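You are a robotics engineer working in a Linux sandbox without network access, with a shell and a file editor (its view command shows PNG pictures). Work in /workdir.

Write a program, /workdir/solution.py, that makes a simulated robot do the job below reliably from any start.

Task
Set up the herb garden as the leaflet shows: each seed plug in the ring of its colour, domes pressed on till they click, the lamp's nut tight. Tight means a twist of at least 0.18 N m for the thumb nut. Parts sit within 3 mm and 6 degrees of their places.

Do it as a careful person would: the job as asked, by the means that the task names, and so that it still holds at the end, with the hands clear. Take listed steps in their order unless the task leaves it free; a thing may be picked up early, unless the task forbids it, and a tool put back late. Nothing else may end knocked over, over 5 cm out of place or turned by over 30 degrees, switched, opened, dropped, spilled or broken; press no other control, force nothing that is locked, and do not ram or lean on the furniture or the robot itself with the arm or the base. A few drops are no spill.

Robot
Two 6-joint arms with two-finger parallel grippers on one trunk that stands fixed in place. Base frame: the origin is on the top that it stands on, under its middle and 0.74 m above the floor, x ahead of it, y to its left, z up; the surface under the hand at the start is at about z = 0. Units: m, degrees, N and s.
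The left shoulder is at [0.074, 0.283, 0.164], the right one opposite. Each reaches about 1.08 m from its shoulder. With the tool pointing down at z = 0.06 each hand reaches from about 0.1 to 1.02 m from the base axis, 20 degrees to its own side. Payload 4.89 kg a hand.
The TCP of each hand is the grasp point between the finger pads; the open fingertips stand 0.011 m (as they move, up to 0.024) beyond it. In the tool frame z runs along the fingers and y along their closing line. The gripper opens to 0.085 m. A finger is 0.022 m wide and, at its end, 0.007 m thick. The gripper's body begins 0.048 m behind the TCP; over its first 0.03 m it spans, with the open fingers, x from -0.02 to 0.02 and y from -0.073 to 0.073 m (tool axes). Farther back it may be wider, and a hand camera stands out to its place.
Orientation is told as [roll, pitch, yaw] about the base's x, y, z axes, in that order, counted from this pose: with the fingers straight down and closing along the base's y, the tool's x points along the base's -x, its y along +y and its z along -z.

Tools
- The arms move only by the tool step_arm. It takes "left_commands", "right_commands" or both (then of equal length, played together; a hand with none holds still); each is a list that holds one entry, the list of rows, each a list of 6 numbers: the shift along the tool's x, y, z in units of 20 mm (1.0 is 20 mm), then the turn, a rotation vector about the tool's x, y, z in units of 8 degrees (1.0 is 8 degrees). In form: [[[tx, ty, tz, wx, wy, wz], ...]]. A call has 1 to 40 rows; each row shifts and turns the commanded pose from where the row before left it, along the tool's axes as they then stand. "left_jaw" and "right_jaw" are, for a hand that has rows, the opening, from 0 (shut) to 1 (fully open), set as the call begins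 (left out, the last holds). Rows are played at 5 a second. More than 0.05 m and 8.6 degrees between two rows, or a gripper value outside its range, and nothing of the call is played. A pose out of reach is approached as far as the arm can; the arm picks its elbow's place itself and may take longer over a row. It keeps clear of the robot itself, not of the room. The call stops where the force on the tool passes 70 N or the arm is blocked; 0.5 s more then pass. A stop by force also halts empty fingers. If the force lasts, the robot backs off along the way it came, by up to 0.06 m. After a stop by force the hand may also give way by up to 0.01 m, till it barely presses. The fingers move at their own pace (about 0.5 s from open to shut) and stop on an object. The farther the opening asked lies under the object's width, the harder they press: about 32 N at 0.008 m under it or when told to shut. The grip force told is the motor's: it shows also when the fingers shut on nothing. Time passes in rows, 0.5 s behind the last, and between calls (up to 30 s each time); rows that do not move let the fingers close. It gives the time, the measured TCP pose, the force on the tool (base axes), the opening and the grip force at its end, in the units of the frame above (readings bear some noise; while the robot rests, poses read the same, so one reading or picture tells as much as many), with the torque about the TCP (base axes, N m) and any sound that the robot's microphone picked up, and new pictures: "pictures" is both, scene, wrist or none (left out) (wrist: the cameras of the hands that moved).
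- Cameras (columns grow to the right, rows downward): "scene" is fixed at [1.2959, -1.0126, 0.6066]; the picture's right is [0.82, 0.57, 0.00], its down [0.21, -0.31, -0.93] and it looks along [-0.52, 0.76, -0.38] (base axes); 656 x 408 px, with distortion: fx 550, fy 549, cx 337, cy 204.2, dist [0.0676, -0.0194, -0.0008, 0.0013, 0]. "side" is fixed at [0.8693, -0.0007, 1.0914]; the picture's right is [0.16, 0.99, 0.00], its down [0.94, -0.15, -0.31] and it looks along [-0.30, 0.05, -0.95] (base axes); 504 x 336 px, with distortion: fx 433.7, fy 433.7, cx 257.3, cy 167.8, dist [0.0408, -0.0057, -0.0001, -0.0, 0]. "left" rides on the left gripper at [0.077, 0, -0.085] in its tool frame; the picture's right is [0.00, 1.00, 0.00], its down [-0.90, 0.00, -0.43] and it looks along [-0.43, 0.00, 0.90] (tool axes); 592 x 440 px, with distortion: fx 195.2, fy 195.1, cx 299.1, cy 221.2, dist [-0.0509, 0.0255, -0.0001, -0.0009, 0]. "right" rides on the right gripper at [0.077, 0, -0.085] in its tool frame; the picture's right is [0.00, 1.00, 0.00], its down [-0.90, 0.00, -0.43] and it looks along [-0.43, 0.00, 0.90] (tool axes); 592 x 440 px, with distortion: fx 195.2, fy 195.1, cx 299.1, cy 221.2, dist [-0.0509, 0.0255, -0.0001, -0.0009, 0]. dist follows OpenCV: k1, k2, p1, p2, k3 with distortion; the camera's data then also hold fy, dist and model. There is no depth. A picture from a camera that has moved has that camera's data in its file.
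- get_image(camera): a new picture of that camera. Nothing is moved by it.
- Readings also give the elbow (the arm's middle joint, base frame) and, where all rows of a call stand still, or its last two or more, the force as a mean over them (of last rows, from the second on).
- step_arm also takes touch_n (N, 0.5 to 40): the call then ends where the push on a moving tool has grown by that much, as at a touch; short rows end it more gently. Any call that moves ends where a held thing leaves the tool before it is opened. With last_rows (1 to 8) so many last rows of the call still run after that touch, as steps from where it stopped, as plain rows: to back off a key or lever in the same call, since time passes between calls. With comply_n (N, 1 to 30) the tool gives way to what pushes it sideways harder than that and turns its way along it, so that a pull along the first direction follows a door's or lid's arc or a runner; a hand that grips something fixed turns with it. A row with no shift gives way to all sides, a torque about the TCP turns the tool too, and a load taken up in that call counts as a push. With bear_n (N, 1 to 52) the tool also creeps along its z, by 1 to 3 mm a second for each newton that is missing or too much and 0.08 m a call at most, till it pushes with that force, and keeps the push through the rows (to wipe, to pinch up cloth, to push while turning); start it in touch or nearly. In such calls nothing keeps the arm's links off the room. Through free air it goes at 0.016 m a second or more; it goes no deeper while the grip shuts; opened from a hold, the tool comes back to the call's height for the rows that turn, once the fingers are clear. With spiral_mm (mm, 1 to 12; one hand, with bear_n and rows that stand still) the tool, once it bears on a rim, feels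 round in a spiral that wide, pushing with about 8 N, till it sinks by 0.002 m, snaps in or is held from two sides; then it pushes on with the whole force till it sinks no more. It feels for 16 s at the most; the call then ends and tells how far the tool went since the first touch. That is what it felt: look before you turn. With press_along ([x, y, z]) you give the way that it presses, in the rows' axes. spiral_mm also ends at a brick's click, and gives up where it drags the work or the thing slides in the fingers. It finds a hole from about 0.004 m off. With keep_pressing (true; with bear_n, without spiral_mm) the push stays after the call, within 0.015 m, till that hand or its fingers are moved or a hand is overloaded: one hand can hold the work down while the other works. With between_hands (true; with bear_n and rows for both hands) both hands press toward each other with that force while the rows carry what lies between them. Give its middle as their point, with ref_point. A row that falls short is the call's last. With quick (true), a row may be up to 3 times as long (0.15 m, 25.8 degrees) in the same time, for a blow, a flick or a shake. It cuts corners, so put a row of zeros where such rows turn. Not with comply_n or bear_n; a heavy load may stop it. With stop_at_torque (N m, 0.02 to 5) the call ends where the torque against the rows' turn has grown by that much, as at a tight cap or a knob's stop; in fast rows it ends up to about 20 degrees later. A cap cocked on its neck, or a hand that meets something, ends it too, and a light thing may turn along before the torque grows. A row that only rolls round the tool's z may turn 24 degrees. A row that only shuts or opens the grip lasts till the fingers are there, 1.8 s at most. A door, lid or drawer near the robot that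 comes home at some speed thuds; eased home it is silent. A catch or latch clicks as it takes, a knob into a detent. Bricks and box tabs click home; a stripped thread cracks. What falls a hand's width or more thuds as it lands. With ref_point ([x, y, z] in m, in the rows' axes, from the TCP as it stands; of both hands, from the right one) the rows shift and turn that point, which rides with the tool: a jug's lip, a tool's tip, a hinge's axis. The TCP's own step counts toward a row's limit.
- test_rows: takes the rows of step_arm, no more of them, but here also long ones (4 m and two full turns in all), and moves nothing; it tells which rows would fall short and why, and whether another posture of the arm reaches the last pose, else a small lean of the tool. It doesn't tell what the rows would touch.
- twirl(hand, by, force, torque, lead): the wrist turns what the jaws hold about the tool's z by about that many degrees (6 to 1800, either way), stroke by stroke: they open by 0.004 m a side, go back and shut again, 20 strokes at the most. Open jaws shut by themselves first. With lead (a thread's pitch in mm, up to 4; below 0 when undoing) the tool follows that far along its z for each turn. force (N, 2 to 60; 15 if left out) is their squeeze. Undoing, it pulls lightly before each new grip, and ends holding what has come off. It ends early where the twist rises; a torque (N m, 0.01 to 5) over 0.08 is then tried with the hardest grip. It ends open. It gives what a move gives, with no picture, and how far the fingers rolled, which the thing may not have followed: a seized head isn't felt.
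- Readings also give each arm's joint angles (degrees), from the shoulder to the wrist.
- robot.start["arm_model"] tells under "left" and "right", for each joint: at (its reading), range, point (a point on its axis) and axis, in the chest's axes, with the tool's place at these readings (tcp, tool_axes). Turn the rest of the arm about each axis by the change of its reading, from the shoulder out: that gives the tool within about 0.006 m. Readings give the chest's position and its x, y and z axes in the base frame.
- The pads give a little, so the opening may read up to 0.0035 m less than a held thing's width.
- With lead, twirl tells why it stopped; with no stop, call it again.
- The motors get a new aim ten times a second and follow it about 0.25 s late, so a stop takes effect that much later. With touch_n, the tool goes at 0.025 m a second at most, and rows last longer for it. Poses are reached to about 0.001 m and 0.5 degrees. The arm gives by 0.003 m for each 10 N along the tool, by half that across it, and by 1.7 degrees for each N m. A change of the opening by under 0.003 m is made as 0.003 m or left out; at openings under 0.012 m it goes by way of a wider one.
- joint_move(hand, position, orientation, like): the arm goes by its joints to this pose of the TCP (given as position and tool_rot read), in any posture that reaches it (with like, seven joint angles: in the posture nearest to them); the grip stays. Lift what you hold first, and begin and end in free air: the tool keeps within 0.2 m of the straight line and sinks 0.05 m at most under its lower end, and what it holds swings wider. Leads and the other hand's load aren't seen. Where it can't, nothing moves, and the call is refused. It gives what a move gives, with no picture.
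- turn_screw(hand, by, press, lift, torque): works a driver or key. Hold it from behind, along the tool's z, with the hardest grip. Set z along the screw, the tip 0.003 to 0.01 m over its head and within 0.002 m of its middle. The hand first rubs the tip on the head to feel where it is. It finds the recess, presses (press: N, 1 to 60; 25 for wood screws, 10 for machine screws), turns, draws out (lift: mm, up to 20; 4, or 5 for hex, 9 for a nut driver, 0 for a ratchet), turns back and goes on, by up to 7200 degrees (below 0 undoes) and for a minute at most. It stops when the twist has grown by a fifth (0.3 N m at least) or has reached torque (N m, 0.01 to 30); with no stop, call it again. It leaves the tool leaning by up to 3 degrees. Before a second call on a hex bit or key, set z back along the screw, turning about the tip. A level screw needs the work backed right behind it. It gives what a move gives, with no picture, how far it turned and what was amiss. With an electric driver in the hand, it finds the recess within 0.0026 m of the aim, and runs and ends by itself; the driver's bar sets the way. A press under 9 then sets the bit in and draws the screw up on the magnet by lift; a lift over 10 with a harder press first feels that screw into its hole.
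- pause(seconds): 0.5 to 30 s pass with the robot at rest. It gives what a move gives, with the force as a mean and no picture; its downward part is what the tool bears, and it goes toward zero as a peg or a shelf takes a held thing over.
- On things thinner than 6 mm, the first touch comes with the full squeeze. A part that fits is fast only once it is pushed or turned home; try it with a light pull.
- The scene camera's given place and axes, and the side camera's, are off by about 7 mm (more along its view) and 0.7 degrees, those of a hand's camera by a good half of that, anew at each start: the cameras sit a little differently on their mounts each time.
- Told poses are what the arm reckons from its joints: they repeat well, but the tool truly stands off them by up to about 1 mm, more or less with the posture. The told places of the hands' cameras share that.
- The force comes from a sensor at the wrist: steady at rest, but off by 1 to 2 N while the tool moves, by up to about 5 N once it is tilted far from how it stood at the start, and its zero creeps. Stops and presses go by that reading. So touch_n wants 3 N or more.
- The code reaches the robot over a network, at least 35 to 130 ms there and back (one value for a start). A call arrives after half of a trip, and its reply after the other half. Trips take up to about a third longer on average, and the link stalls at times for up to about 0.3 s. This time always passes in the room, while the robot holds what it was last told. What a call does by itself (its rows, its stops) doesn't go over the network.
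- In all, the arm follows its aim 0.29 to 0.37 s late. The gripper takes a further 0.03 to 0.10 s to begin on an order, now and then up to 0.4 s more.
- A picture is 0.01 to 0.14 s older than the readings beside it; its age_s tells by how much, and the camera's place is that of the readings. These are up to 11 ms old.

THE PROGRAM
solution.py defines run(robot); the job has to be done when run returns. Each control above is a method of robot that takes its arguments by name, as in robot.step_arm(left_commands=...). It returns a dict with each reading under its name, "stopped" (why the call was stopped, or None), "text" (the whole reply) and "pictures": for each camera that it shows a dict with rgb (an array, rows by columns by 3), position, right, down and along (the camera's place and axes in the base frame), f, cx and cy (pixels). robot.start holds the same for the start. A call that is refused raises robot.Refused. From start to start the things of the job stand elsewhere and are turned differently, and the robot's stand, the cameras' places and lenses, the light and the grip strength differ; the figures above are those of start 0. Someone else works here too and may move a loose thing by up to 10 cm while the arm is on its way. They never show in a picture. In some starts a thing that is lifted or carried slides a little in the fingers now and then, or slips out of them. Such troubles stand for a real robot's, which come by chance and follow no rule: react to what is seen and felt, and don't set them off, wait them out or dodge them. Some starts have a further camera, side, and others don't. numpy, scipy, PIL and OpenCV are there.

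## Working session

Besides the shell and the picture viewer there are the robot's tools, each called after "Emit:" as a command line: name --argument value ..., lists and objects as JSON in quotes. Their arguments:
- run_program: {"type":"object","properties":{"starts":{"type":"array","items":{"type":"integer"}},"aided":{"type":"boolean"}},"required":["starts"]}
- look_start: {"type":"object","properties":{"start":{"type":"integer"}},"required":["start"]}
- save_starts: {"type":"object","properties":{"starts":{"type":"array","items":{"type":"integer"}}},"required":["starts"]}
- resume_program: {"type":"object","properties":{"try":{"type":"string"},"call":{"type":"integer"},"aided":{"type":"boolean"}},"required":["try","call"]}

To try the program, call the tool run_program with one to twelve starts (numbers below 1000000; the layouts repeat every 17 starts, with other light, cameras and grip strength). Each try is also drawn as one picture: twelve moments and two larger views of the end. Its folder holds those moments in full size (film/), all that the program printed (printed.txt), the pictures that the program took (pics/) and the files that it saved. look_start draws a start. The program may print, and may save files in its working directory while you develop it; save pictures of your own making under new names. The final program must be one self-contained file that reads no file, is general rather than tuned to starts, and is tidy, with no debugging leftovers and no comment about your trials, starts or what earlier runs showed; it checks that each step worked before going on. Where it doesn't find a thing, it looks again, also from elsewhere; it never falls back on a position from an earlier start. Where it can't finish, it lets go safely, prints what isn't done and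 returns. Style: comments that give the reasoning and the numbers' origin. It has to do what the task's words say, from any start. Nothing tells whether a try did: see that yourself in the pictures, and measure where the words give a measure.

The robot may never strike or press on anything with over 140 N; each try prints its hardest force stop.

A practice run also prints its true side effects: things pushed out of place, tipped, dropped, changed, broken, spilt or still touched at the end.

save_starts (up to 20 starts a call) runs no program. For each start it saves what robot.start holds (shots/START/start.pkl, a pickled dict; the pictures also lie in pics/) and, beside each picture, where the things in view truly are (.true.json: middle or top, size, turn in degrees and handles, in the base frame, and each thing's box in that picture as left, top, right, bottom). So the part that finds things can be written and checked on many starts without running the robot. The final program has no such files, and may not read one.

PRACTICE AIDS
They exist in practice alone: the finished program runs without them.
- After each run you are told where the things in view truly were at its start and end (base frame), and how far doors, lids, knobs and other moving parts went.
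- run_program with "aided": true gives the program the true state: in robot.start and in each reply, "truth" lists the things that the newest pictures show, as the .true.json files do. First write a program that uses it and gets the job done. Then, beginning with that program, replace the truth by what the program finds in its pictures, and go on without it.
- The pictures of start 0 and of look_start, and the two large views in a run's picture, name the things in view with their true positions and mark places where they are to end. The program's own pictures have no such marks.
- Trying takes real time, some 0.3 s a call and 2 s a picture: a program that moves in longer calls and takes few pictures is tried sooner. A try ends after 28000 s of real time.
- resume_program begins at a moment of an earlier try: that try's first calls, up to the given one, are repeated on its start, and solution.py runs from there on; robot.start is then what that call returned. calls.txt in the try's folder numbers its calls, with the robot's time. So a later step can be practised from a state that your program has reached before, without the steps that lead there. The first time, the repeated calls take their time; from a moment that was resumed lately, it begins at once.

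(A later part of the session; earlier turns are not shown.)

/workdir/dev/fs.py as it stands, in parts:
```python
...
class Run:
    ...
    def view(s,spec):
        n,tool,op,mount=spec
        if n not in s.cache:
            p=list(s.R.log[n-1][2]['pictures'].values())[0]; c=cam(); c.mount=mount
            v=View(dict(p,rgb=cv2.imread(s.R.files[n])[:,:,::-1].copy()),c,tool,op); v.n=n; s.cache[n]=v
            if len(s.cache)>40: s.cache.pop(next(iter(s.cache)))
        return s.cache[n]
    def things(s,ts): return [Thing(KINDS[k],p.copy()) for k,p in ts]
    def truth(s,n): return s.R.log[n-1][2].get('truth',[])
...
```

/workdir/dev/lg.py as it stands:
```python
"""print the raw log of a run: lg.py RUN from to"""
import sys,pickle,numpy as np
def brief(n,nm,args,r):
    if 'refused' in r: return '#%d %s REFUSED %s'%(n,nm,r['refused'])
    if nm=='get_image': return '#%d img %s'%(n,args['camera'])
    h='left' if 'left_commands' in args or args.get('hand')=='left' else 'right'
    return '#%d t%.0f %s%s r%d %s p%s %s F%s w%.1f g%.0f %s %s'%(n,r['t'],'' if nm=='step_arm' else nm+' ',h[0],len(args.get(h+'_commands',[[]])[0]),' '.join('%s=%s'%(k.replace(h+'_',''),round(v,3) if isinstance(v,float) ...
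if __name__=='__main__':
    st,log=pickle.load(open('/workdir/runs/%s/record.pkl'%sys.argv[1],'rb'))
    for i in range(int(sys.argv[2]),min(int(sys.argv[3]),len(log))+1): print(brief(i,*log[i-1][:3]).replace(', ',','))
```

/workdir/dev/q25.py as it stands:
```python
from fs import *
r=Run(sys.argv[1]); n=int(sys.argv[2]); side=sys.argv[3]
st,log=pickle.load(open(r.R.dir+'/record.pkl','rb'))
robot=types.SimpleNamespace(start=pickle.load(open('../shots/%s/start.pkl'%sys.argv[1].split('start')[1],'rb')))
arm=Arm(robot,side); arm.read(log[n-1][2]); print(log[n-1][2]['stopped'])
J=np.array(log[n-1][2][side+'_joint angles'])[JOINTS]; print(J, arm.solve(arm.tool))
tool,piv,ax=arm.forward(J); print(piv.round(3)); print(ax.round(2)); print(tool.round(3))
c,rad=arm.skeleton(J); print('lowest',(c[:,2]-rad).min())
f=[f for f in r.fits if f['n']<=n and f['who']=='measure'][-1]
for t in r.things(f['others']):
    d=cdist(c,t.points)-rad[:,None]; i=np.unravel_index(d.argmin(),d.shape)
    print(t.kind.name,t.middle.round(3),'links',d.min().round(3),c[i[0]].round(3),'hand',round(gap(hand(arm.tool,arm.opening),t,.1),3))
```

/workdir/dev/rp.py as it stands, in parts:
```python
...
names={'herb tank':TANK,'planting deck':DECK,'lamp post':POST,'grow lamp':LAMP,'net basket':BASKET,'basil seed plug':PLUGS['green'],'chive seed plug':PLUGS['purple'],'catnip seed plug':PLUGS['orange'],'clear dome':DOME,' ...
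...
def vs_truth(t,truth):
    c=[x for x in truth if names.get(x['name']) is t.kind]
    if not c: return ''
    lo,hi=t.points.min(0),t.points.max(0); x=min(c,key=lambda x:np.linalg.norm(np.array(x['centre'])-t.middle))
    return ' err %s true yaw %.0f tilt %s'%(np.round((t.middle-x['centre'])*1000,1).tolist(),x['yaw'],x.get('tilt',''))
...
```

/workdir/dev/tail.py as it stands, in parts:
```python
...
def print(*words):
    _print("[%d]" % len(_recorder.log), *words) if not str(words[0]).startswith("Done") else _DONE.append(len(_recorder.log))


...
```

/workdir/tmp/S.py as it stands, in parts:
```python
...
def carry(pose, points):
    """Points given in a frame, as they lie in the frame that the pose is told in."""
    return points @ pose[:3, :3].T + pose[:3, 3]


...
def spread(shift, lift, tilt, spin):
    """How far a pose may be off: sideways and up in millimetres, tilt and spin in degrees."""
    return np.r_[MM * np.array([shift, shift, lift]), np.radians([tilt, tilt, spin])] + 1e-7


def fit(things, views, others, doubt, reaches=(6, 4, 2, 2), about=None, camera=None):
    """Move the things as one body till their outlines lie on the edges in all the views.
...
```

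```bash
cd /workdir/dev; python3 fs.py 027_start1043 1 0 1416,1417,1420 3 2>&1 | tail -3; python3 fs.py 027_start1043 462 480 | cut -c1-170 | grep "fit\|touch_n=4"; python3 - <<'EOF'
from fs import *
r=Run('027_start1043')
for f in r.fits:
    if f['who']=='calibrate': print(f['n'],round(f['sure'],2),[v[0] for v in f['views']],(f['views'][-1][3][:3,3]*1000).round(1), vs_truth(r.things(f['after'])[0],r.truth(f['n'])))
print([t for t in r.truth(304) if 'post' in t['name'] or 'tank' in t['name']])
EOF
```

```text
     fit[2344] trial v[462] 0.88 lamp (539.8 -112.1 257.4) yaw -153.2 tilt 0.1 moved [0.0, -0.1, 0.1] err [1.8, -0.4, 0.8] true yaw -153 tilt 1
     fit[2345] follow_garden v[462] 0.66 tank (512.0 -55.4 0.0) yaw -153.2 tilt 0.0 moved [1.0, 0.0, 0.0] err [-0.9, 0.5, -0.5] true yaw -153 tilt 0
     fit[2346] seat v[460, 462] 0.34 post (540.8 -112.5 25.0) yaw -153.1 tilt 0.0 moved [0.7, -0.0, -0.0] err [-2.3, 2.4, -0.5] true yaw 27 tilt 0
#464 t1070 l r20 touch_n=4 p[528.4,-87.8,269.2] [-0.6,-3.9,117.4] F[0.1,-0.4,1.6] w30.8 g30 stopped in row 12 (left hand): the force on the tool changed 
     fit[2347] trial v[468] 0.94 lamp (504.2 -43.7 276.3) yaw -153.3 tilt 0.4 moved [0.0, 0.1, -0.1] err [1.3, -1.1, -0.1] true yaw -153 tilt 1
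     fit[2348] follow_garden v[468] 0.60 tank (510.9 -55.8 0.0) yaw -153.1 tilt 0.0 moved [-1.0, -0.3, 0.0] err [-1.9, 0.1, -0.5] true yaw -153 tilt 0
     fit[2349] seat v[468] 0.67 post (538.9 -112.9 25.0) yaw -153.1 tilt 0.4 moved [0.4, 0.4, -0.0] err [-3.5, 2.6, -0.5] true yaw 27 tilt 0
     fit[2350] trial v[470] 0.91 lamp (540.2 -112.3 257.6) yaw -152.7 tilt 0.1 moved [-0.0, 0.0, 0.0] err [2.0, -0.8, 0.0] true yaw -152 tilt 1
     fit[2351] follow_garden v[470] 0.65 tank (512.3 -55.9 0.0) yaw -153.2 tilt 0.0 moved [1.3, -0.2, 0.0] err [-0.6, -0.0, -0.5] true yaw -153 tilt 0
     fit[2352] seat v[468, 470] 0.38 post (541.2 -113.0 25.0) yaw -153.1 tilt 0.1 moved [0.8, -0.0, -0.0] err [-1.9, 1.9, -0.5] true yaw 27 tilt 0
#473 t1087 l r20 touch_n=4 p[529.4,-90.5,247.5] [-0.6,-4.0,117.4] F[0.6,-0.4,0.8] w30.8 g28 stopped in row 20 (left hand): the force on the tool changed 
     fit[2353] sits v[477] 0.88 lamp (542.5 -113.9 214.0) yaw -153.1 tilt 3.5 moved [1.3, -0.1, -1.9] err [1.3, -0.5, -0.5] true yaw -153 tilt 4
     fit[2355] measure v[479] 1.00 nut (612.1 355.2 6.4) yaw -0.3 tilt 0.1 moved [-2.3, 1.5, -0.3] err [0.0, 1.2, 1.4] true yaw 90 tilt 0
7 1.0 [7] [ 77.2  -0.9 -87.9]  err [1.4, 6.3, -0.5] true yaw -152 tilt 0
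9 0.98 [7, 9] [ 82.5  -2.  -88.7]  err [1.5, 1.1, -0.5] true yaw -152 tilt 0
11 0.86 [7, 9, 11] [ 84.3  -0.7 -88.7]  err [-0.5, -0.1, -0.5] true yaw -152 tilt 0
13 0.8 [7, 9, 11, 13] [ 84.1  -0.7 -88.7]  err [-0.5, -0.1, -0.5] true yaw -152 tilt 0
16 0.97 [16] [ 76.4  -0.1 -80.7]  err [-3.2, -7.1, -0.5] true yaw -152 tilt 0
18 0.97 [16, 18] [ 75.9   4.7 -79.8]  err [-8.3, -3.9, -0.5] true yaw -152 tilt 0
20 0.82 [16, 18, 20] [ 70.4  -1.  -79.8]  err [-0.4, -0.7, -0.5] true yaw -152 tilt 0
22 0.74 [16, 18, 20, 22] [ 70.5  -1.  -79.7]  err [-0.4, -0.6, -0.5] true yaw -152 tilt 0
[{'name': 'herb tank', 'centre': [0.518, -0.066, 0.038], 'size': [0.26, 0.133, 0.075], 'yaw': -153.0, 'tilt': 0, 'foot_top_z': [0.0, 0.075]}, {'name': 'lamp post', 'centre': [0.543, -0.115, 0.139], 'size': [0.022, 0.014, 0.227], 'yaw': 27.0, 'tilt': 0, 'foot_top_z': [0.025, 0.252]}]
```

View /workdir/tmp/a.png

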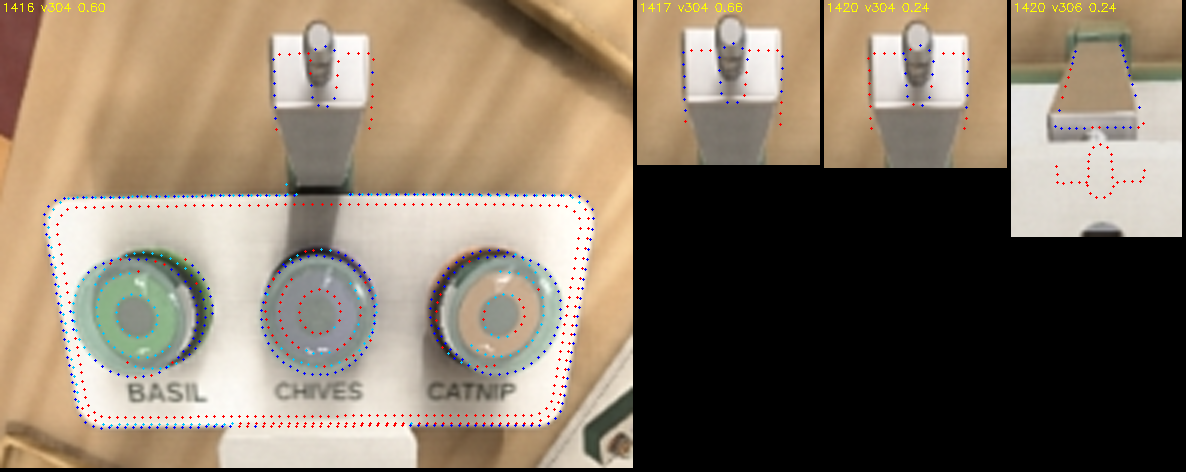

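```bash
cd /workdir/dev; cat > q27.py <<'EOF'
"""seat fits again with other reaches: q27.py kind"""
from fs import *
import collections
kind=sys.argv[1]; opts=eval(sys.argv[2]); R=collections.defaultdict(list)
for d in sorted(glob.glob('../runs/02[2-7]_*')):
    run=os.path.basename(d)
    try: r=Run(run)
    except Exception: continue
    done=0
    for i,f in enumerate(r.fits):
        if f['who']=='seat' and f['after'][0][0]==kind and len(f['views'])==2 and not done:
            done=1; views=[]
            for spec in f['views']:
                tr=[g for g in r.fits if g['who']=='trial' and g['views'][0][0]==spec[0]]
                best=tr[0] if len(tr)==1 else max(tr,key=lambda g:g['sure']-(0 if g is tr[0] else .1))
                v=r.view(spec); v.load=r.things(best['after'])[0]; views.append(v)
            truth=r.truth(f['views'][-1][0]); load=views[-1].load
            def err(t):
                c=[x for x in truth if names.get(x['name']) is t.kind]
                return (t.middle-min(c,key=lambda x:np.linalg.norm(np.array(x['centre'])-t.middle))['centre'])[:2]*1000 if c else np.full(2,np.nan)
            out=[]
            for o in opts:
                t=r.things(f['before'])[0]; b=t.pose
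                s=fit([t],views,r.things(f['others']),f['doubt'] if o[0] is None else spread(*o[0]),o[1],about=b)
                off={'post':(0,0,.189),'lamp':(0,0,.024)}.get(kind,t.kind.middle)
                e=err(t)-err(load); R[o].append(np.linalg.norm(e)); out.append('%.2f %s top %s'%(s,e.round(1),(carry(t.pose,np.array(off))[:2]*1000).round(1)))
            print(run,' | '.join(out),flush=True)
for o,v in R.items(): v=np.array(v); print(o,len(v),'mean %.2f 90%% %.2f max %.2f'%(np.nanmean(v),np.nanpercentile(v,90),np.nanmax(v)))
EOF
python3 q27.py post "[(None,(3,2,2)),(None,(8,5,3,2)),((3,0,1,1),(10,6,3,2))]" | cut -c1-170
```

```text
022_start1004 0.00 [-0.2  1.2] top [ 514.9 -164.8] | 0.00 [-0.2  1.2] top [ 514.8 -164.8] | 0.00 [-0.2  1.3] top [ 514.9 -164.8]
022_start1005 0.00 [-0.6 -1.3] top [492.7 -46.9] | 0.00 [-0.5 -1.1] top [492.9 -46.5] | 0.00 [-0.6 -1.1] top [492.8 -46.7]
022_start1006 0.00 [-0.4 -0.8] top [ 516.  -113.6] | 0.00 [-0.3 -0.8] top [ 516.  -113.5] | 0.00 [-0.3 -0.8] top [ 516.  -113.5]
022_start1009 0.00 [-0.9  1.4] top [ 542.7 -114.2] | 0.00 [-0.9  1.3] top [ 542.8 -114.3] | 0.00 [-1.   1.4] top [ 542.8 -114.2]
022_start1010 0.00 [-0.5  1.7] top [533.1 -42.7] | 0.00 [-0.1  0.1] top [533.7 -45. ] | 0.00 [ 0.  -0.3] top [533.7 -45.2]
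022_start1011 0.00 [-0.4  0.7] top [ 556.8 -165.4] | 0.00 [-0.4  1. ] top [ 556.8 -165. ] | 0.00 [-0.4  1.1] top [ 556.8 -165. ]
022_start1012 0.00 [1.  1.8] top [484.6 -88.5] | 0.00 [1.  1.7] top [484.7 -88.5] | 0.00 [1.  1.7] top [484.7 -88.5]
022_start24 0.00 [-0.5 -0.6] top [533.3 -44.3] | 0.00 [-0.5 -0.6] top [533.3 -44.3] | 0.00 [-0.4 -0.8] top [533.3 -44.4]
023_start1013 0.00 [-0.8 -1.1] top [555.4 -90.7] | 0.00 [-0.8 -1.1] top [555.4 -90.7] | 0.00 [-0.7 -1.1] top [555.4 -90.7]
023_start1015 0.00 [ 0.3 -1. ] top [471.6 -42.3] | 0.00 [ 0.3 -1. ] top [471.6 -42.4] | 0.00 [ 0.3 -1. ] top [471.6 -42.4]
023_start1017 0.00 [-1.3  0.3] top [585.4  25.8] | 0.00 [-1.2  0.2] top [585.3  25.8] | 0.00 [-1.2  0.2] top [585.4  25.8]
023_start1018 0.00 [ 0.5 -0.1] top [466.3 -11.7] | 0.00 [ 0.5 -0.2] top [466.4 -11.8] | 0.00 [ 0.8 -0.3] top [466.7 -11.8]
023_start1019 0.00 [ 0.5 -0.8] top [574.8  64.9] | 0.00 [ 0.5 -0.8] top [574.8  64.9] | 0.00 [ 0.6 -1. ] top [574.8  64.8]
023_start1020 0.00 [-0.6 -1. ] top [509.  -20.9] | 0.00 [-0.6 -1. ] top [508.9 -20.9] | 0.00 [-0.6 -1.2] top [509. -21.]
024_start1014 0.00 [-0.5  1.2] top [ 554.  -180.6] | 0.00 [-0.5  1.2] top [ 553.9 -180.6] | 0.00 [-0.6  1.3] top [ 553.9 -180.6]
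024_start1021 0.00 [-0.6 -0.1] top [ 515.6 -162.3] | 0.00 [-0.6 -0.1] top [ 515.6 -162.3] | 0.00 [-0.5  0.1] top [ 515.6 -162.1]
024_start1022 0.00 [-0.7 -1.1] top [492.5 -46.9] | 0.00 [-0.7 -1.1] top [492.5 -46.9] | 0.00 [-0.7 -1. ] top [492.5 -46.8]
024_start1023 0.00 [-0.5  0.3] top [ 405.4 -121.7] | 0.00 [-0.8 -0.1] top [ 405.2 -121.8] | 0.00 [-0.9 -0.3] top [ 405.2 -121.8]
024_start1025 0.00 [-0.5 -0.8] top [510.9 -88.6] | 0.00 [-0.5 -0.8] top [510.9 -88.6] | 0.00 [-0.5 -1. ] top [510.9 -88.7]
024_start1026 0.00 [-0.5  1. ] top [ 542.2 -114.8] | 0.00 [-0.5  1. ] top [ 542.2 -114.8] | 0.00 [-0.6  1.1] top [ 542.3 -114.8]
025_start1027 0.32 [-0.2  0.1] top [534.  -44.4] | 0.32 [-0.3  0.2] top [534.  -44.4] | 0.32 [-0.1  0. ] top [534.  -44.4]
025_start1029 0.41 [0.5 1.2] top [484.8 -88. ] | 0.41 [0.5 1.2] top [484.8 -88. ] | 0.41 [0.5 1.2] top [484.8 -88. ]
025_start1030 0.43 [-1.5 -2.2] top [554.9 -91.1] | 0.43 [-1.5 -2.1] top [554.9 -91.1] | 0.43 [-1.5 -2.3] top [554.9 -91.1]
025_start1031 0.40 [-2.1  0.5] top [ 553.8 -181.2] | 0.32 [-2.1  0.9] top [ 553.7 -180.8] | 0.32 [-2.1  1. ] top [ 553.7 -180.8]
025_start1032 0.41 [ 0.1 -0.2] top [471.5 -40.9] | 0.37 [ 0.2 -0.5] top [471.6 -41.3] | 0.37 [ 0.3 -0.7] top [471.6 -41.3]
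026_start1016 0.43 [-1.3  0. ] top [531.   -8.7] | 0.42 [-1.2  0. ] top [531.   -8.6] | 0.42 [-1.2 -0.1] top [531.   -8.7]
026_start1024 0.61 [-0.9  1.1] top [ 551.5 -163.5] | 0.60 [-0.9  1.1] top [ 551.5 -163.5] | 0.60 [-1.   1.2] top [ 551.5 -163.5]
026_start1028 0.41 [-1.1  1.2] top [494.9 -97.5] | 0.41 [-1.1  1.2] top [494.9 -97.5] | 0.42 [-1.1  1.1] top [494.9 -97.5]
026_start1035 0.38 [ 0.5 -0.3] top [466.  -11.7] | 0.38 [ 0.4 -0.3] top [466.  -11.7] | 0.38 [ 0.4 -0.6] top [465.9 -11.7]
026_start1036 0.49 [ 0.7 -1.2] top [516.8 -16. ] | 0.49 [ 0.7 -1.2] top [516.9 -16. ] | 0.49 [ 0.8 -1.4] top [516.9 -16. ]
026_start1037 0.42 [ 0.2 -0.6] top [508.2 -21.1] | 0.42 [ 0.2 -0.6] top [508.1 -21.2] | 0.42 [ 0.2 -0.8] top [508.2 -21.2]
026_start1038 0.33 [0.  1.4] top [ 513.6 -163.6] | 0.33 [0.  1.4] top [ 513.6 -163.6] | 0.33 [0.  1.4] top [ 513.6 -163.6]
026_start1039 0.42 [-2.2 -1.2] top [492.1 -46.2] | 0.42 [-2.2 -1.2] top [492.  -46.2] | 0.42 [-2.3 -1.2] top [492.  -46.2]
026_start1040 0.42 [ 1.2 -0.2] top [ 457.6 -120.1] | 0.42 [ 1.2 -0.3] top [ 457.5 -120.1] | 0.42 [ 1.2 -0.3] top [ 457.5 -120.1]
026_start1041 0.33 [-0.5 -0.5] top [ 552.3 -164.9] | 0.33 [-0.5 -0.5] top [ 552.3 -164.9] | 0.33 [-0.6 -0.4] top [ 552.3 -164.9]
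027_start1033 0.95 [-0.9  0.3] top [532.   -9.2] | 0.94 [-0.9  0.3] top [532.   -9.2] | 0.95 [-0.9  0.2] top [532.   -9.2]
027_start1034 0.40 [-2.4  0.1] top [584.9  27.7] | 0.39 [-2.1  0. ] top [585.   27.7] | 0.39 [-2.1  0. ] top [585.   27.7]
027_start1042 0.32 [-0.4 -1. ] top [511.7 -88.2] | 0.32 [-0.4 -1. ] top [511.6 -88.2] | 0.32 [-0.5 -1.4] top [511.5 -88.4]
027_start1043 0.24 [-3.1  2.3] top [ 540.4 -112.4] | 0.44 [-2.3  0.3] top [ 541.9 -115.3] | 0.50 [-1.8  0.1] top [ 542.  -115.4]
027_start1044 0.42 [ 0.3 -0.4] top [533.9 -45.2] | 0.42 [ 0.3 -0.5] top [533.8 -45.2] | 0.42 [ 0.3 -0.6] top [533.8 -45.3]
027_start1045 0.34 [-0.1  0.6] top [ 557.7 -165.3] | 0.34 [-0.1  0.6] top [ 557.6 -165.2] | 0.34 [-0.2  0.5] top [ 557.7 -165.3]
027_start1047 0.40 [-0.5 -1.6] top [555.3 -90.4] | 0.40 [-0.5 -1.6] top [555.2 -90.4] | 0.40 [-0.4 -1.7] top [555.2 -90.4]
027_start1048 0.33 [-1.5  1. ] top [ 553.4 -180.9] | 0.33 [-1.5  1. ] top [ 553.4 -180.9] | 0.33 [-1.4  0.9] top [ 553.4 -180.9]
027_start1049 0.41 [ 0.2 -0.9] top [471.3 -42.1] | 0.41 [ 0.2 -0.9] top [471.3 -42.1] | 0.41 [ 0.2 -1.1] top [471.3 -42.1]
027_start1050 0.40 [-0.6 -0.1] top [531.   -9.6] | 0.40 [-0.6 -0.1] top [531.1  -9.5] | 0.41 [-0.8 -0.3] top [531.   -9.6]
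027_start1051 0.34 [-1.6  0.2] top [584.7  26.7] | 0.34 [-1.6  0.2] top [584.8  26.7] | 0.34 [-1.7  0.1] top [584.7  26.7]
(None, (3, 2, 2)) 46 mean 1.27 90% 2.06 max 3.86
(None, (8, 5, 3, 2)) 46 mean 1.20 90% 2.08 max 2.58
((3, 0, 1, 1), (10, 6, 3, 2)) 46 mean 1.27 90% 1.87 max 2.74
```

```bash
cd /workdir/dev; python3 q27.py lamp "[(None,(3,2,2)),(None,(6,3,2)),(None,(10,6,3,2))]" | cut -c1-170 | tail -28; python3 fs.py 027_start1033 231 298 | cut -c1-175 | grep "fit\|bear\|touch_n=7" | head -70
```

```text
025_start1029 0.94 [-0.2 -0.1] top [486.4 -84.6] | 0.94 [-0.2 -0.1] top [486.4 -84.6] | 0.94 [-0.2 -0.1] top [486.4 -84.6]
025_start1030 0.98 [-0.4 -0.6] top [554.4 -94.3] | 0.98 [-0.4 -0.6] top [554.4 -94.3] | 0.98 [-0.4 -0.6] top [554.4 -94.3]
025_start1031 0.94 [ 0.7 -0.3] top [ 552.2 -177.2] | 0.94 [ 0.7 -0.3] top [ 552.2 -177.2] | 0.94 [ 0.7 -0.3] top [ 552.2 -177.2]
025_start1032 0.93 [-0.6  0.5] top [472.3 -43.5] | 0.93 [-0.6  0.5] top [472.3 -43.5] | 0.93 [-0.6  0.5] top [472.3 -43.5]
026_start1016 0.93 [-1.  -0.6] top [528.8 -11.7] | 0.93 [-1.  -0.6] top [528.8 -11.7] | 0.93 [-1.  -0.6] top [528.8 -11.7]
026_start1024 0.84 [-0.2 -0.1] top [ 553.4 -160.5] | 0.85 [-0.2 -0.1] top [ 553.4 -160.5] | 0.84 [-0.2 -0.1] top [ 553.4 -160.5]
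026_start1028 0.97 [ 0.  -0.2] top [495.  -94.6] | 0.97 [ 0.1 -0.2] top [495.  -94.6] | 0.97 [ 0.  -0.2] top [495.  -94.6]
026_start1035 0.91 [-0.9 -0.2] top [468.8 -11.7] | 0.92 [-0.9 -0.2] top [468.8 -11.7] | 0.92 [-0.9 -0.2] top [468.8 -11.7]
026_start1036 0.94 [ 0.1 -0.2] top [516.7 -18.5] | 0.95 [ 0.1 -0.2] top [516.7 -18.5] | 0.94 [ 0.1 -0.2] top [516.7 -18.5]
026_start1037 0.95 [-1.1  1. ] top [509.  -23.3] | 0.95 [-1.1  1. ] top [509.  -23.3] | 0.94 [-1.1  1. ] top [509.  -23.3]
026_start1038 0.94 [-0.3  0.3] top [ 514.5 -161.5] | 0.92 [-0.2  0.3] top [ 514.5 -161.5] | 0.92 [-0.2  0.3] top [ 514.5 -161.5]
026_start1039 0.85 [ 0.1 -0.2] top [490.2 -49.5] | 0.85 [ 0.1 -0.2] top [490.2 -49.5] | 0.85 [ 0.1 -0.2] top [490.2 -49.5]
026_start1040 0.75 [-3.8 -0.5] top [ 460.4 -119.8] | 0.77 [-3.7 -0.4] top [ 460.4 -119.8] | 0.77 [-3.7 -0.4] top [ 460.5 -119.8]
026_start1041 0.90 [0.4 0.1] top [ 551.3 -161.3] | 0.90 [0.4 0.1] top [ 551.3 -161.3] | 0.90 [0.4 0.1] top [ 551.3 -161.3]
027_start1033 0.92 [-1.7 -0.5] top [530.  -12.7] | 0.91 [-1.7 -0.6] top [529.9 -12.8] | 0.92 [-1.6 -0.5] top [530.  -12.7]
027_start1034 0.86 [-0.3 -0.7] top [582.7  24.7] | 0.87 [-0.4 -0.8] top [582.5  24.6] | 0.87 [-0.4 -0.8] top [582.5  24.6]
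027_start1042 0.87 [-0.4  1.6] top [511.9 -90.5] | 0.87 [-0.4  1.6] top [511.9 -90.5] | 0.87 [-0.4  1.6] top [511.9 -90.5]
027_start1043 0.91 [1.  0.8] top [ 540.3 -112. ] | 0.91 [1.  0.8] top [ 540.3 -112. ] | 0.91 [1.  0.8] top [ 540.3 -112. ]
027_start1044 0.97 [0.1 0.1] top [534.5 -47.3] | 0.97 [0.1 0.1] top [534.5 -47.3] | 0.97 [0.1 0.1] top [534.5 -47.3]
027_start1045 0.94 [0.6 0.1] top [ 557.2 -161.9] | 0.94 [0.6 0.1] top [ 557.2 -161.9] | 0.94 [0.6 0.1] top [ 557.2 -161.9]
027_start1047 0.89 [-0.5  0.8] top [554.2 -93.8] | 0.89 [-0.5  0.8] top [554.2 -93.8] | 0.89 [-0.5  0.8] top [554.2 -93.8]
027_start1048 0.94 [0.  1.1] top [ 551.8 -177.5] | 0.94 [0.  1.1] top [ 551.8 -177.5] | 0.94 [0.  1.1] top [ 551.8 -177.5]
027_start1049 0.93 [0.5 0.3] top [472.5 -44.3] | 0.93 [0.5 0.3] top [472.5 -44.3] | 0.93 [0.5 0.3] top [472.5 -44.3]
027_start1050 0.71 [ 0.  -1.4] top [528.4 -13.1] | 0.72 [ 0.  -1.4] top [528.4 -13.1] | 0.72 [ 0.  -1.4] top [528.5 -13.1]
027_start1051 0.90 [-0.4 -1. ] top [582.1  22.7] | 0.91 [-0.4 -1. ] top [582.1  22.7] | 0.91 [-0.5 -1. ] top [582.1  22.7]
(None, (3, 2, 2)) 46 mean 0.86 90% 1.54 max 3.79
(None, (6, 3, 2)) 46 mean 0.86 90% 1.60 max 3.77
(None, (10, 6, 3, 2)) 46 mean 0.84 90% 1.54 max 3.75
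     fit[743] sits v[231] 0.97 dome (562.2 -106.7 97.8) yaw 24.4 tilt 0.0 moved [0.5, 0.7, -0.0] err [-0.8, -0.7, -0.4] true yaw 117 tilt 0
     fit[746] measure v[234] 0.81 post (498.6 160.4 17.5) yaw -176.4 tilt 90.1 moved [-0.5, -1.7, 0.9] err [0.5, -2.4, -4.8] true yaw -177 tilt 90
     fit[748] measure v[234, 236] 0.88 post (498.6 160.7 19.3) yaw -176.4 tilt 90.2 moved [0.0, 0.3, 1.6] err [0.5, -2.0, -3.2] true yaw -177 tilt 90
     fit[749] trial v[242] 0.82 post (531.4 -9.2 100.2) yaw -35.3 tilt 0.4 moved [0.3, 0.4, -0.1] err [-1.1, -1.9, -2.3] true yaw -35 tilt 1
     fit[808] trial v[242] 0.86 post (533.7 -6.2 103.7) yaw -35.4 tilt 0.1 moved [0.2, 0.0, -0.0] err [1.6, 1.6, 1.2] true yaw -35 tilt 1
     fit[919] follow_garden v[242] 0.75 tank (493.3 -63.5 0.0) yaw -34.9 tilt 0.0 moved [1.3, 0.7, -0.0] err [-0.2, 0.8, -0.5] true yaw -36 tilt 0
     fit[920] seat v[242] 1.00 socket (493.2 -64.1 0.0) yaw -34.9 tilt 0.0 moved [-0.1, -0.6, 0.0]
     fit[921] trial v[244] 0.85 post (531.4 -9.6 81.7) yaw -34.8 tilt 0.2 moved [-0.1, -0.2, 0.1] err [-1.5, -2.9, -1.8] true yaw -35 tilt 1
     fit[1021] trial v[244] 0.88 post (536.6 -2.5 79.0) yaw -34.8 tilt 3.7 moved [-0.1, -0.4, 0.0] err [-0.5, -1.6, -4.7] true yaw -35 tilt 1
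     fit[1091] follow_garden v[244] 0.79 tank (493.1 -64.1 0.0) yaw -34.9 tilt 0.0 moved [-0.2, -0.5, -0.0] err [-0.4, 0.3, -0.5] true yaw -36 tilt 0
     fit[1092] seat v[242, 244] 0.83 socket (493.2 -64.2 0.0) yaw -34.9 tilt 0.0 moved [0.1, -0.1, 0.0]
#247 t584 l r3 bear_n=5.0 p[540.8,3.5,218.6] [0.5,-54.3,-125.3] F[-1.0,-2.1,-0.8] w22.1 g35  
#249 t587 l r3 bear_n=5.0 p[540.9,3.5,211.6] [0.4,-54.2,-125.2] F[-0.8,-0.4,4.1] w22.1 g35  
#251 t589 l r3 bear_n=14.0 p[540.8,3.3,201.5] [0.6,-54.3,-125.6] F[-0.2,-0.7,-0.6] w22.1 g35  
#253 t592 l r3 bear_n=14.0 p[540.2,3.0,196.2] [0.6,-54.1,-125.6] F[-1.8,-3.8,1.5] w22.1 g34  
#255 t594 l r3 bear_n=14.0 p[540.6,3.0,195.7] [0.6,-54.4,-125.2] F[-3.9,-3.7,13.9] w22.1 g34  
#256 t595 l r9 touch_n=7 p[540.7,2.8,195.2] [0.6,-54.3,-125.2] F[-0.9,-2.2,-1.2] w22.1 g35 stopped in row 2 (left hand): the force on the tool changed  
#258 t598 l r9 touch_n=7 p[540.3,3.5,232.0] [0.3,-53.9,-125.0] F[-0.3,-0.4,-1.7] w22.1 g35  
     fit[1093] trial v[260] 0.83 post (531.3 -8.3 100.8) yaw -34.8 tilt 0.1 moved [0.1, 0.1, -0.0] err [-0.6, -2.4, -1.7] true yaw -36 tilt 1
     fit[1166] trial v[260] 0.86 post (533.2 -5.6 103.9) yaw -34.8 tilt 1.4 moved [-0.0, -0.3, 0.1] err [-0.2, -2.0, 1.3] true yaw -36 tilt 1
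     fit[1263] follow_garden v[260] 0.76 tank (493.7 -63.7 0.0) yaw -34.7 tilt 0.0 moved [0.6, 0.4, -0.0] err [0.2, 0.6, -0.5] true yaw -36 tilt 0
     fit[1264] seat v[260] 1.00 socket (493.7 -64.2 0.0) yaw -34.7 tilt 0.0 moved [-0.1, -0.5, 0.0]
     fit[1265] trial v[262] 0.87 post (529.5 -10.4 80.8) yaw -34.8 tilt 0.8 moved [-0.3, -0.4, 0.1] err [-1.3, -2.2, -1.7] true yaw -36 tilt 1
     fit[1266] follow_garden v[262] 0.78 tank (493.7 -63.4 0.0) yaw -34.6 tilt 0.0 moved [-0.1, 0.3, -0.0] err [0.1, 0.9, -0.5] true yaw -36 tilt 0
     fit[1267] seat v[260, 262] 0.87 socket (493.7 -64.2 0.0) yaw -34.6 tilt 0.0 moved [0.0, -0.7, 0.0]
#265 t610 l r3 bear_n=4.5 p[539.5,3.1,219.2] [0.7,-53.1,-124.9] F[-0.2,-2.2,-0.8] w22.1 g35  
#267 t613 l r3 bear_n=4.5 p[539.7,3.8,204.5] [0.9,-53.0,-125.3] F[0.0,-1.4,-0.3] w22.1 g35  
#269 t615 l r3 bear_n=4.5 p[540.1,3.3,202.2] [0.5,-53.0,-125.1] F[-1.2,-1.3,3.5] w22.1 g36  
#271 t618 l r3 bear_n=13.5 p[540.2,3.0,195.3] [0.7,-53.1,-125.2] F[-1.9,-1.2,7.3] w22.1 g35  
#273 t620 l r3 bear_n=13.5 p[539.7,3.0,191.1] [0.9,-53.1,-125.4] F[-2.7,-4.9,6.3] w22.1 g35  
#275 t622 l r3 bear_n=13.5 p[540.0,2.6,189.7] [0.5,-53.0,-125.1] F[-2.4,-3.6,11.8] w22.1 g35  
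#276 t625 l r10 touch_n=7 p[539.8,4.1,226.5] [0.0,-52.9,-124.6] F[-0.2,-0.5,-1.7] w22.1 g34  
     fit[1268] trial v[278] 0.85 post (530.6 -9.0 99.0) yaw -34.8 tilt 0.3 moved [0.0, -0.0, 0.1] err [-0.8, -2.3, -2.5] true yaw -35 tilt 1
     fit[1269] follow_garden v[278] 0.75 tank (493.8 -63.0 0.0) yaw -34.6 tilt 0.0 moved [0.1, 0.4, -0.0] err [0.3, 0.4, -0.5] true yaw -35 tilt 0
     fit[1270] seat v[278] 1.00 socket (493.7 -63.6 0.0) yaw -34.6 tilt 0.0 moved [-0.1, -0.7, 0.0]
     fit[1271] trial v[280] 0.85 post (529.5 -9.0 80.8) yaw -34.8 tilt 0.6 moved [-0.1, -0.2, 0.1] err [-1.2, -2.6, -1.7] true yaw -35 tilt 1
     fit[1272] follow_garden v[280] 0.77 tank (493.6 -63.1 0.0) yaw -34.6 tilt 0.0 moved [-0.2, -0.1, -0.0] err [0.0, 0.3, -0.5] true yaw -35 tilt 0
     fit[1273] seat v[278, 280] 0.83 socket (493.7 -63.6 0.0) yaw -34.6 tilt 0.0 moved [0.1, -0.6, 0.0]
#283 t633 l r3 bear_n=4.9 p[540.9,5.6,224.2] [0.4,-52.5,-124.4] F[-0.5,-0.2,5.2] w22.1 g35  
#284 t634 l r3 touch_n=7 p[540.6,5.6,230.0] [0.4,-52.4,-124.5] F[-0.1,-0.4,-1.5] w22.1 g35  
     fit[1274] trial v[286] 0.84 post (530.3 -8.2 98.8) yaw -34.6 tilt 0.1 moved [0.0, 0.0, 0.0] err [-0.7, -2.3, -1.7] true yaw -35 tilt 1
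     fit[1373] trial v[286] 0.87 post (532.8 -4.7 95.9) yaw -34.6 tilt 1.8 moved [-0.1, -0.0, 0.0] err [-0.3, -1.6, -4.7] true yaw -35 tilt 1
     fit[1444] follow_garden v[286] 0.75 tank (494.0 -62.9 0.0) yaw -34.6 tilt 0.0 moved [0.4, 0.1, -0.0] err [0.4, 0.4, -0.5] true yaw -35 tilt 0
     fit[1445] seat v[286] 1.00 socket (493.8 -63.4 0.0) yaw -34.6 tilt 0.0 moved [-0.2, -0.5, 0.0]
     fit[1446] trial v[288] 0.84 post (531.6 -8.5 80.7) yaw -34.7 tilt 0.1 moved [0.0, 0.1, 0.0] err [-1.3, -1.8, -1.8] true yaw -35 tilt 1
     fit[1572] trial v[288] 0.86 post (534.9 -4.1 75.0) yaw -34.7 tilt 2.5 moved [-0.6, -0.8, 0.1] err [-0.9, -1.2, -7.6] true yaw -35 tilt 1
     fit[1616] follow_garden v[288] 0.76 tank (494.0 -63.1 0.0) yaw -34.5 tilt 0.0 moved [0.0, -0.2, -0.0] err [0.5, 0.2, -0.5] true yaw -35 tilt 0
     fit[1617] seat v[286, 288] 0.79 socket (493.9 -63.5 0.0) yaw -34.5 tilt 0.0 moved [-0.2, -0.3, 0.0]
#291 t649 l r3 bear_n=4.9 p[539.1,2.7,216.5] [0.7,-52.4,-125.1] F[0.2,-0.8,-1.1] w22.1 g35  
#293 t654 l r3 bear_n=4.9 p[539.2,2.1,176.9] [0.5,-52.2,-125.0] F[0.9,-1.5,-0.7] w22.1 g34  
#295 t656 l r3 bear_n=4.9 p[539.2,2.1,174.4] [0.6,-52.3,-125.1] F[0.3,-2.2,5.1] w22.1 g34  
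     fit[1618] sits v[298] 0.93 post (532.2 -9.4 25.0) yaw -34.6 tilt 0.2 moved [1.1, -0.9, -0.0] err [0.6, 0.3, -0.5] true yaw -35 tilt 0
```

```bash
cd /workdir/dev; python3 q27.py socket "[(None,(6,3,2)),(None,(8,5,3,2))]" 2>/dev/null | awk '{print}' | cut -c1-150 | python3 -c "
import sys,re
for l in sys.stdin:
    m=re.findall(r'top \[\s*([-\d.]+)\s+([-\d.]+)\s*\]',l)
    if len(m)==2:
        d=max(abs(float(m[0][i])-float(m[1][i])) for i in (0,1))
        if d>.15: print(l.strip())
"; python3 fs.py 027_start1046 112 136 | cut -c1-175 | grep "fit" | grep -v "trial" | head -30; python3 lg.py 027_start1048 260 270 | cut -c1-200; python3 q25.py 027_start1048 266 right | grep -v "basket\|plug\|dome"
```

```text
     fit[322] sits v[113] 0.83 basket (582.4 -63.0 43.8) yaw 37.2 tilt 0.0 moved [0.7, -1.1, -0.0] err [0.4, -1.0, -0.2] true yaw 127 tilt 0
     fit[323] forget_moved v[115] 0.30 basket (546.5 -320.1 7.2) yaw 7.5 tilt 0.6 moved [-0.9, 0.9, -0.1] err [2.6, -6.8, 2.2] true yaw 89 tilt 0
     fit[336] take_stock v[117, 119] 1.00 basket (543.6 -313.2 5.9) yaw 0.7 tilt 0.1 moved [0.1, 0.2, 1.0] err [-0.4, -0.2, 0.9] true yaw 89 tilt 0
     fit[342] measure v[121] 1.00 basket (543.1 -312.9 5.8) yaw 0.7 tilt 0.1 moved [-0.5, 0.3, -0.1] err [-0.9, 0.0, 0.8] true yaw 89 tilt 0
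     fit[345] measure v[121, 123] 0.84 basket (542.5 -314.2 5.9) yaw 0.9 tilt 1.2 moved [-0.3, -0.7, 0.1] err [-1.1, -0.7, 0.9] true yaw 89 tilt 0
     fit[346] measure v[121, 123] 0.81 basket (543.3 -313.4 5.0) yaw 0.9 tilt 0.0 moved [0.8, 0.8, 0.0] err [-0.7, -0.4, 0.0] true yaw 89 tilt 0
     fit[439] follow_garden v[129] 0.83 tank (509.4 -26.7 0.0) yaw 157.2 tilt 0.0 moved [-0.1, -0.0, 0.0] err [-1.0, -0.2, -0.5] true yaw 158 tilt 0
     fit[440] seat v[129] 0.89 deck (509.9 -26.3 68.0) yaw 157.3 tilt 0.6 moved [-0.1, 0.1, 0.0] err [-0.2, -0.4, -0.5] true yaw 158 tilt 0
     fit[533] follow_garden v[131] 0.79 tank (509.3 -27.2 0.0) yaw 157.3 tilt 0.0 moved [-0.0, -0.5, 0.0] err [-1.1, -0.6, -0.5] true yaw 158 tilt 0
     fit[534] seat v[129, 131] 0.86 deck (509.9 -26.5 68.0) yaw 157.4 tilt 0.7 moved [-0.1, 0.3, 0.0] err [-0.2, -0.6, -0.5] true yaw 158 tilt 0
     fit[535] sits v[136] 0.81 basket (508.0 -32.2 43.9) yaw 22.3 tilt 0.0 moved [0.2, -0.4, -0.0] err [-0.0, -1.2, -0.1] true yaw 111 tilt 0
#260 t631 l r3 jaw=1.0 p[536.6,270.2,104.6] [-0.4,36.9,97.9] F[-1.3,1.6,-1.4] w84.8 g0  
#261 t638 l r28 jaw=1.0 p[582.1,192.6,240.2] [0.2,0.0,0.0] F[-0.3,0.7,-0.6] w84.8 g0  
#262 img left
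#263 t640 l r7 jaw=1.0 p[582.3,272.6,239.8] [0.2,0.0,0.0] F[0.2,-0.2,-0.7] w84.8 g0  
#264 img left
#265 t649 l r20  p[349.9,450.1,380.1] [0.2,0.0,0.0] F[-0.2,0.4,-1.0] w84.8 g0  
#266 t657 r r34 jaw=0.424 p[530.5,324.8,115.8] [0.1,-0.1,97.7] F[0.6,-0.5,0.0] w36.4 g0  ['the right upper arm leant on something,up to 13 N']
#267 img right
#268 t660 r r9  p[539.0,248.4,59.5] [-0.1,0.4,97.6] F[-0.2,0.5,0.1] w36.4 g0  ['the right upper arm leant on something,up to 8 N']
#269 img right
#270 t662 r r3  p[539.1,248.5,62.7] [-0.3,0.8,97.6] F[-0.3,-0.2,-0.4] w36.4 g0  
None
[ 48.9  63.   26.8  89.8  89.8 -48.8] [ 48.91911425  62.95073098  26.95968917  89.90533859  89.85757414 -48.75929097]
[[ 0.06  -0.42   0.164]
 [-0.044 -0.329  0.164]
 [ 0.304 -0.13   0.357]
 [ 0.561  0.166  0.358]
 [ 0.466  0.249  0.358]
 [ 0.531  0.325  0.258]]
[[ 0.    0.    1.  ]
 [-0.75  0.66  0.  ]
 [-0.75  0.66  0.  ]
 [ 0.75 -0.66 -0.  ]
 [-0.66 -0.75  0.  ]
 [-0.    0.   -1.  ]]
[[ 0.134 -0.991 -0.003  0.531]
 [-0.991 -0.134  0.002  0.325]
 [-0.003  0.002 -1.     0.116]
 [ 0.     0.     0.     1.   ]]
lowest 0.09389999999999998
leaflet [0.243 0.019 0.132] links 0.012 [ 0.148 -0.109  0.313] hand 0.1
lamp [0.443 0.218 0.019] links 0.189 [0.531 0.325 0.266] hand 0.061
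nut [0.598 0.34  0.014] links 0.198 [0.531 0.325 0.266] hand 0.07
tank [ 0.53  -0.133  0.038] links 0.238 [ 0.342 -0.086  0.357] hand 0.1
deck [ 0.525 -0.122  0.078] links 0.232 [ 0.342 -0.086  0.357] hand 0.1
```

```bash
cd /workdir; python3 -c "
from PIL import Image
im=Image.open('runs/027_start1046/film.png'); print(im.size)
im.crop((0,600,1280,1000)).save('tmp/a.png')"; ls runs/027_start1046/film | tail -5
```

```text
(1280, 1000)
07_184s.png
08_228s.png
09_276s.png
10_326s.png
11_396s.png
```

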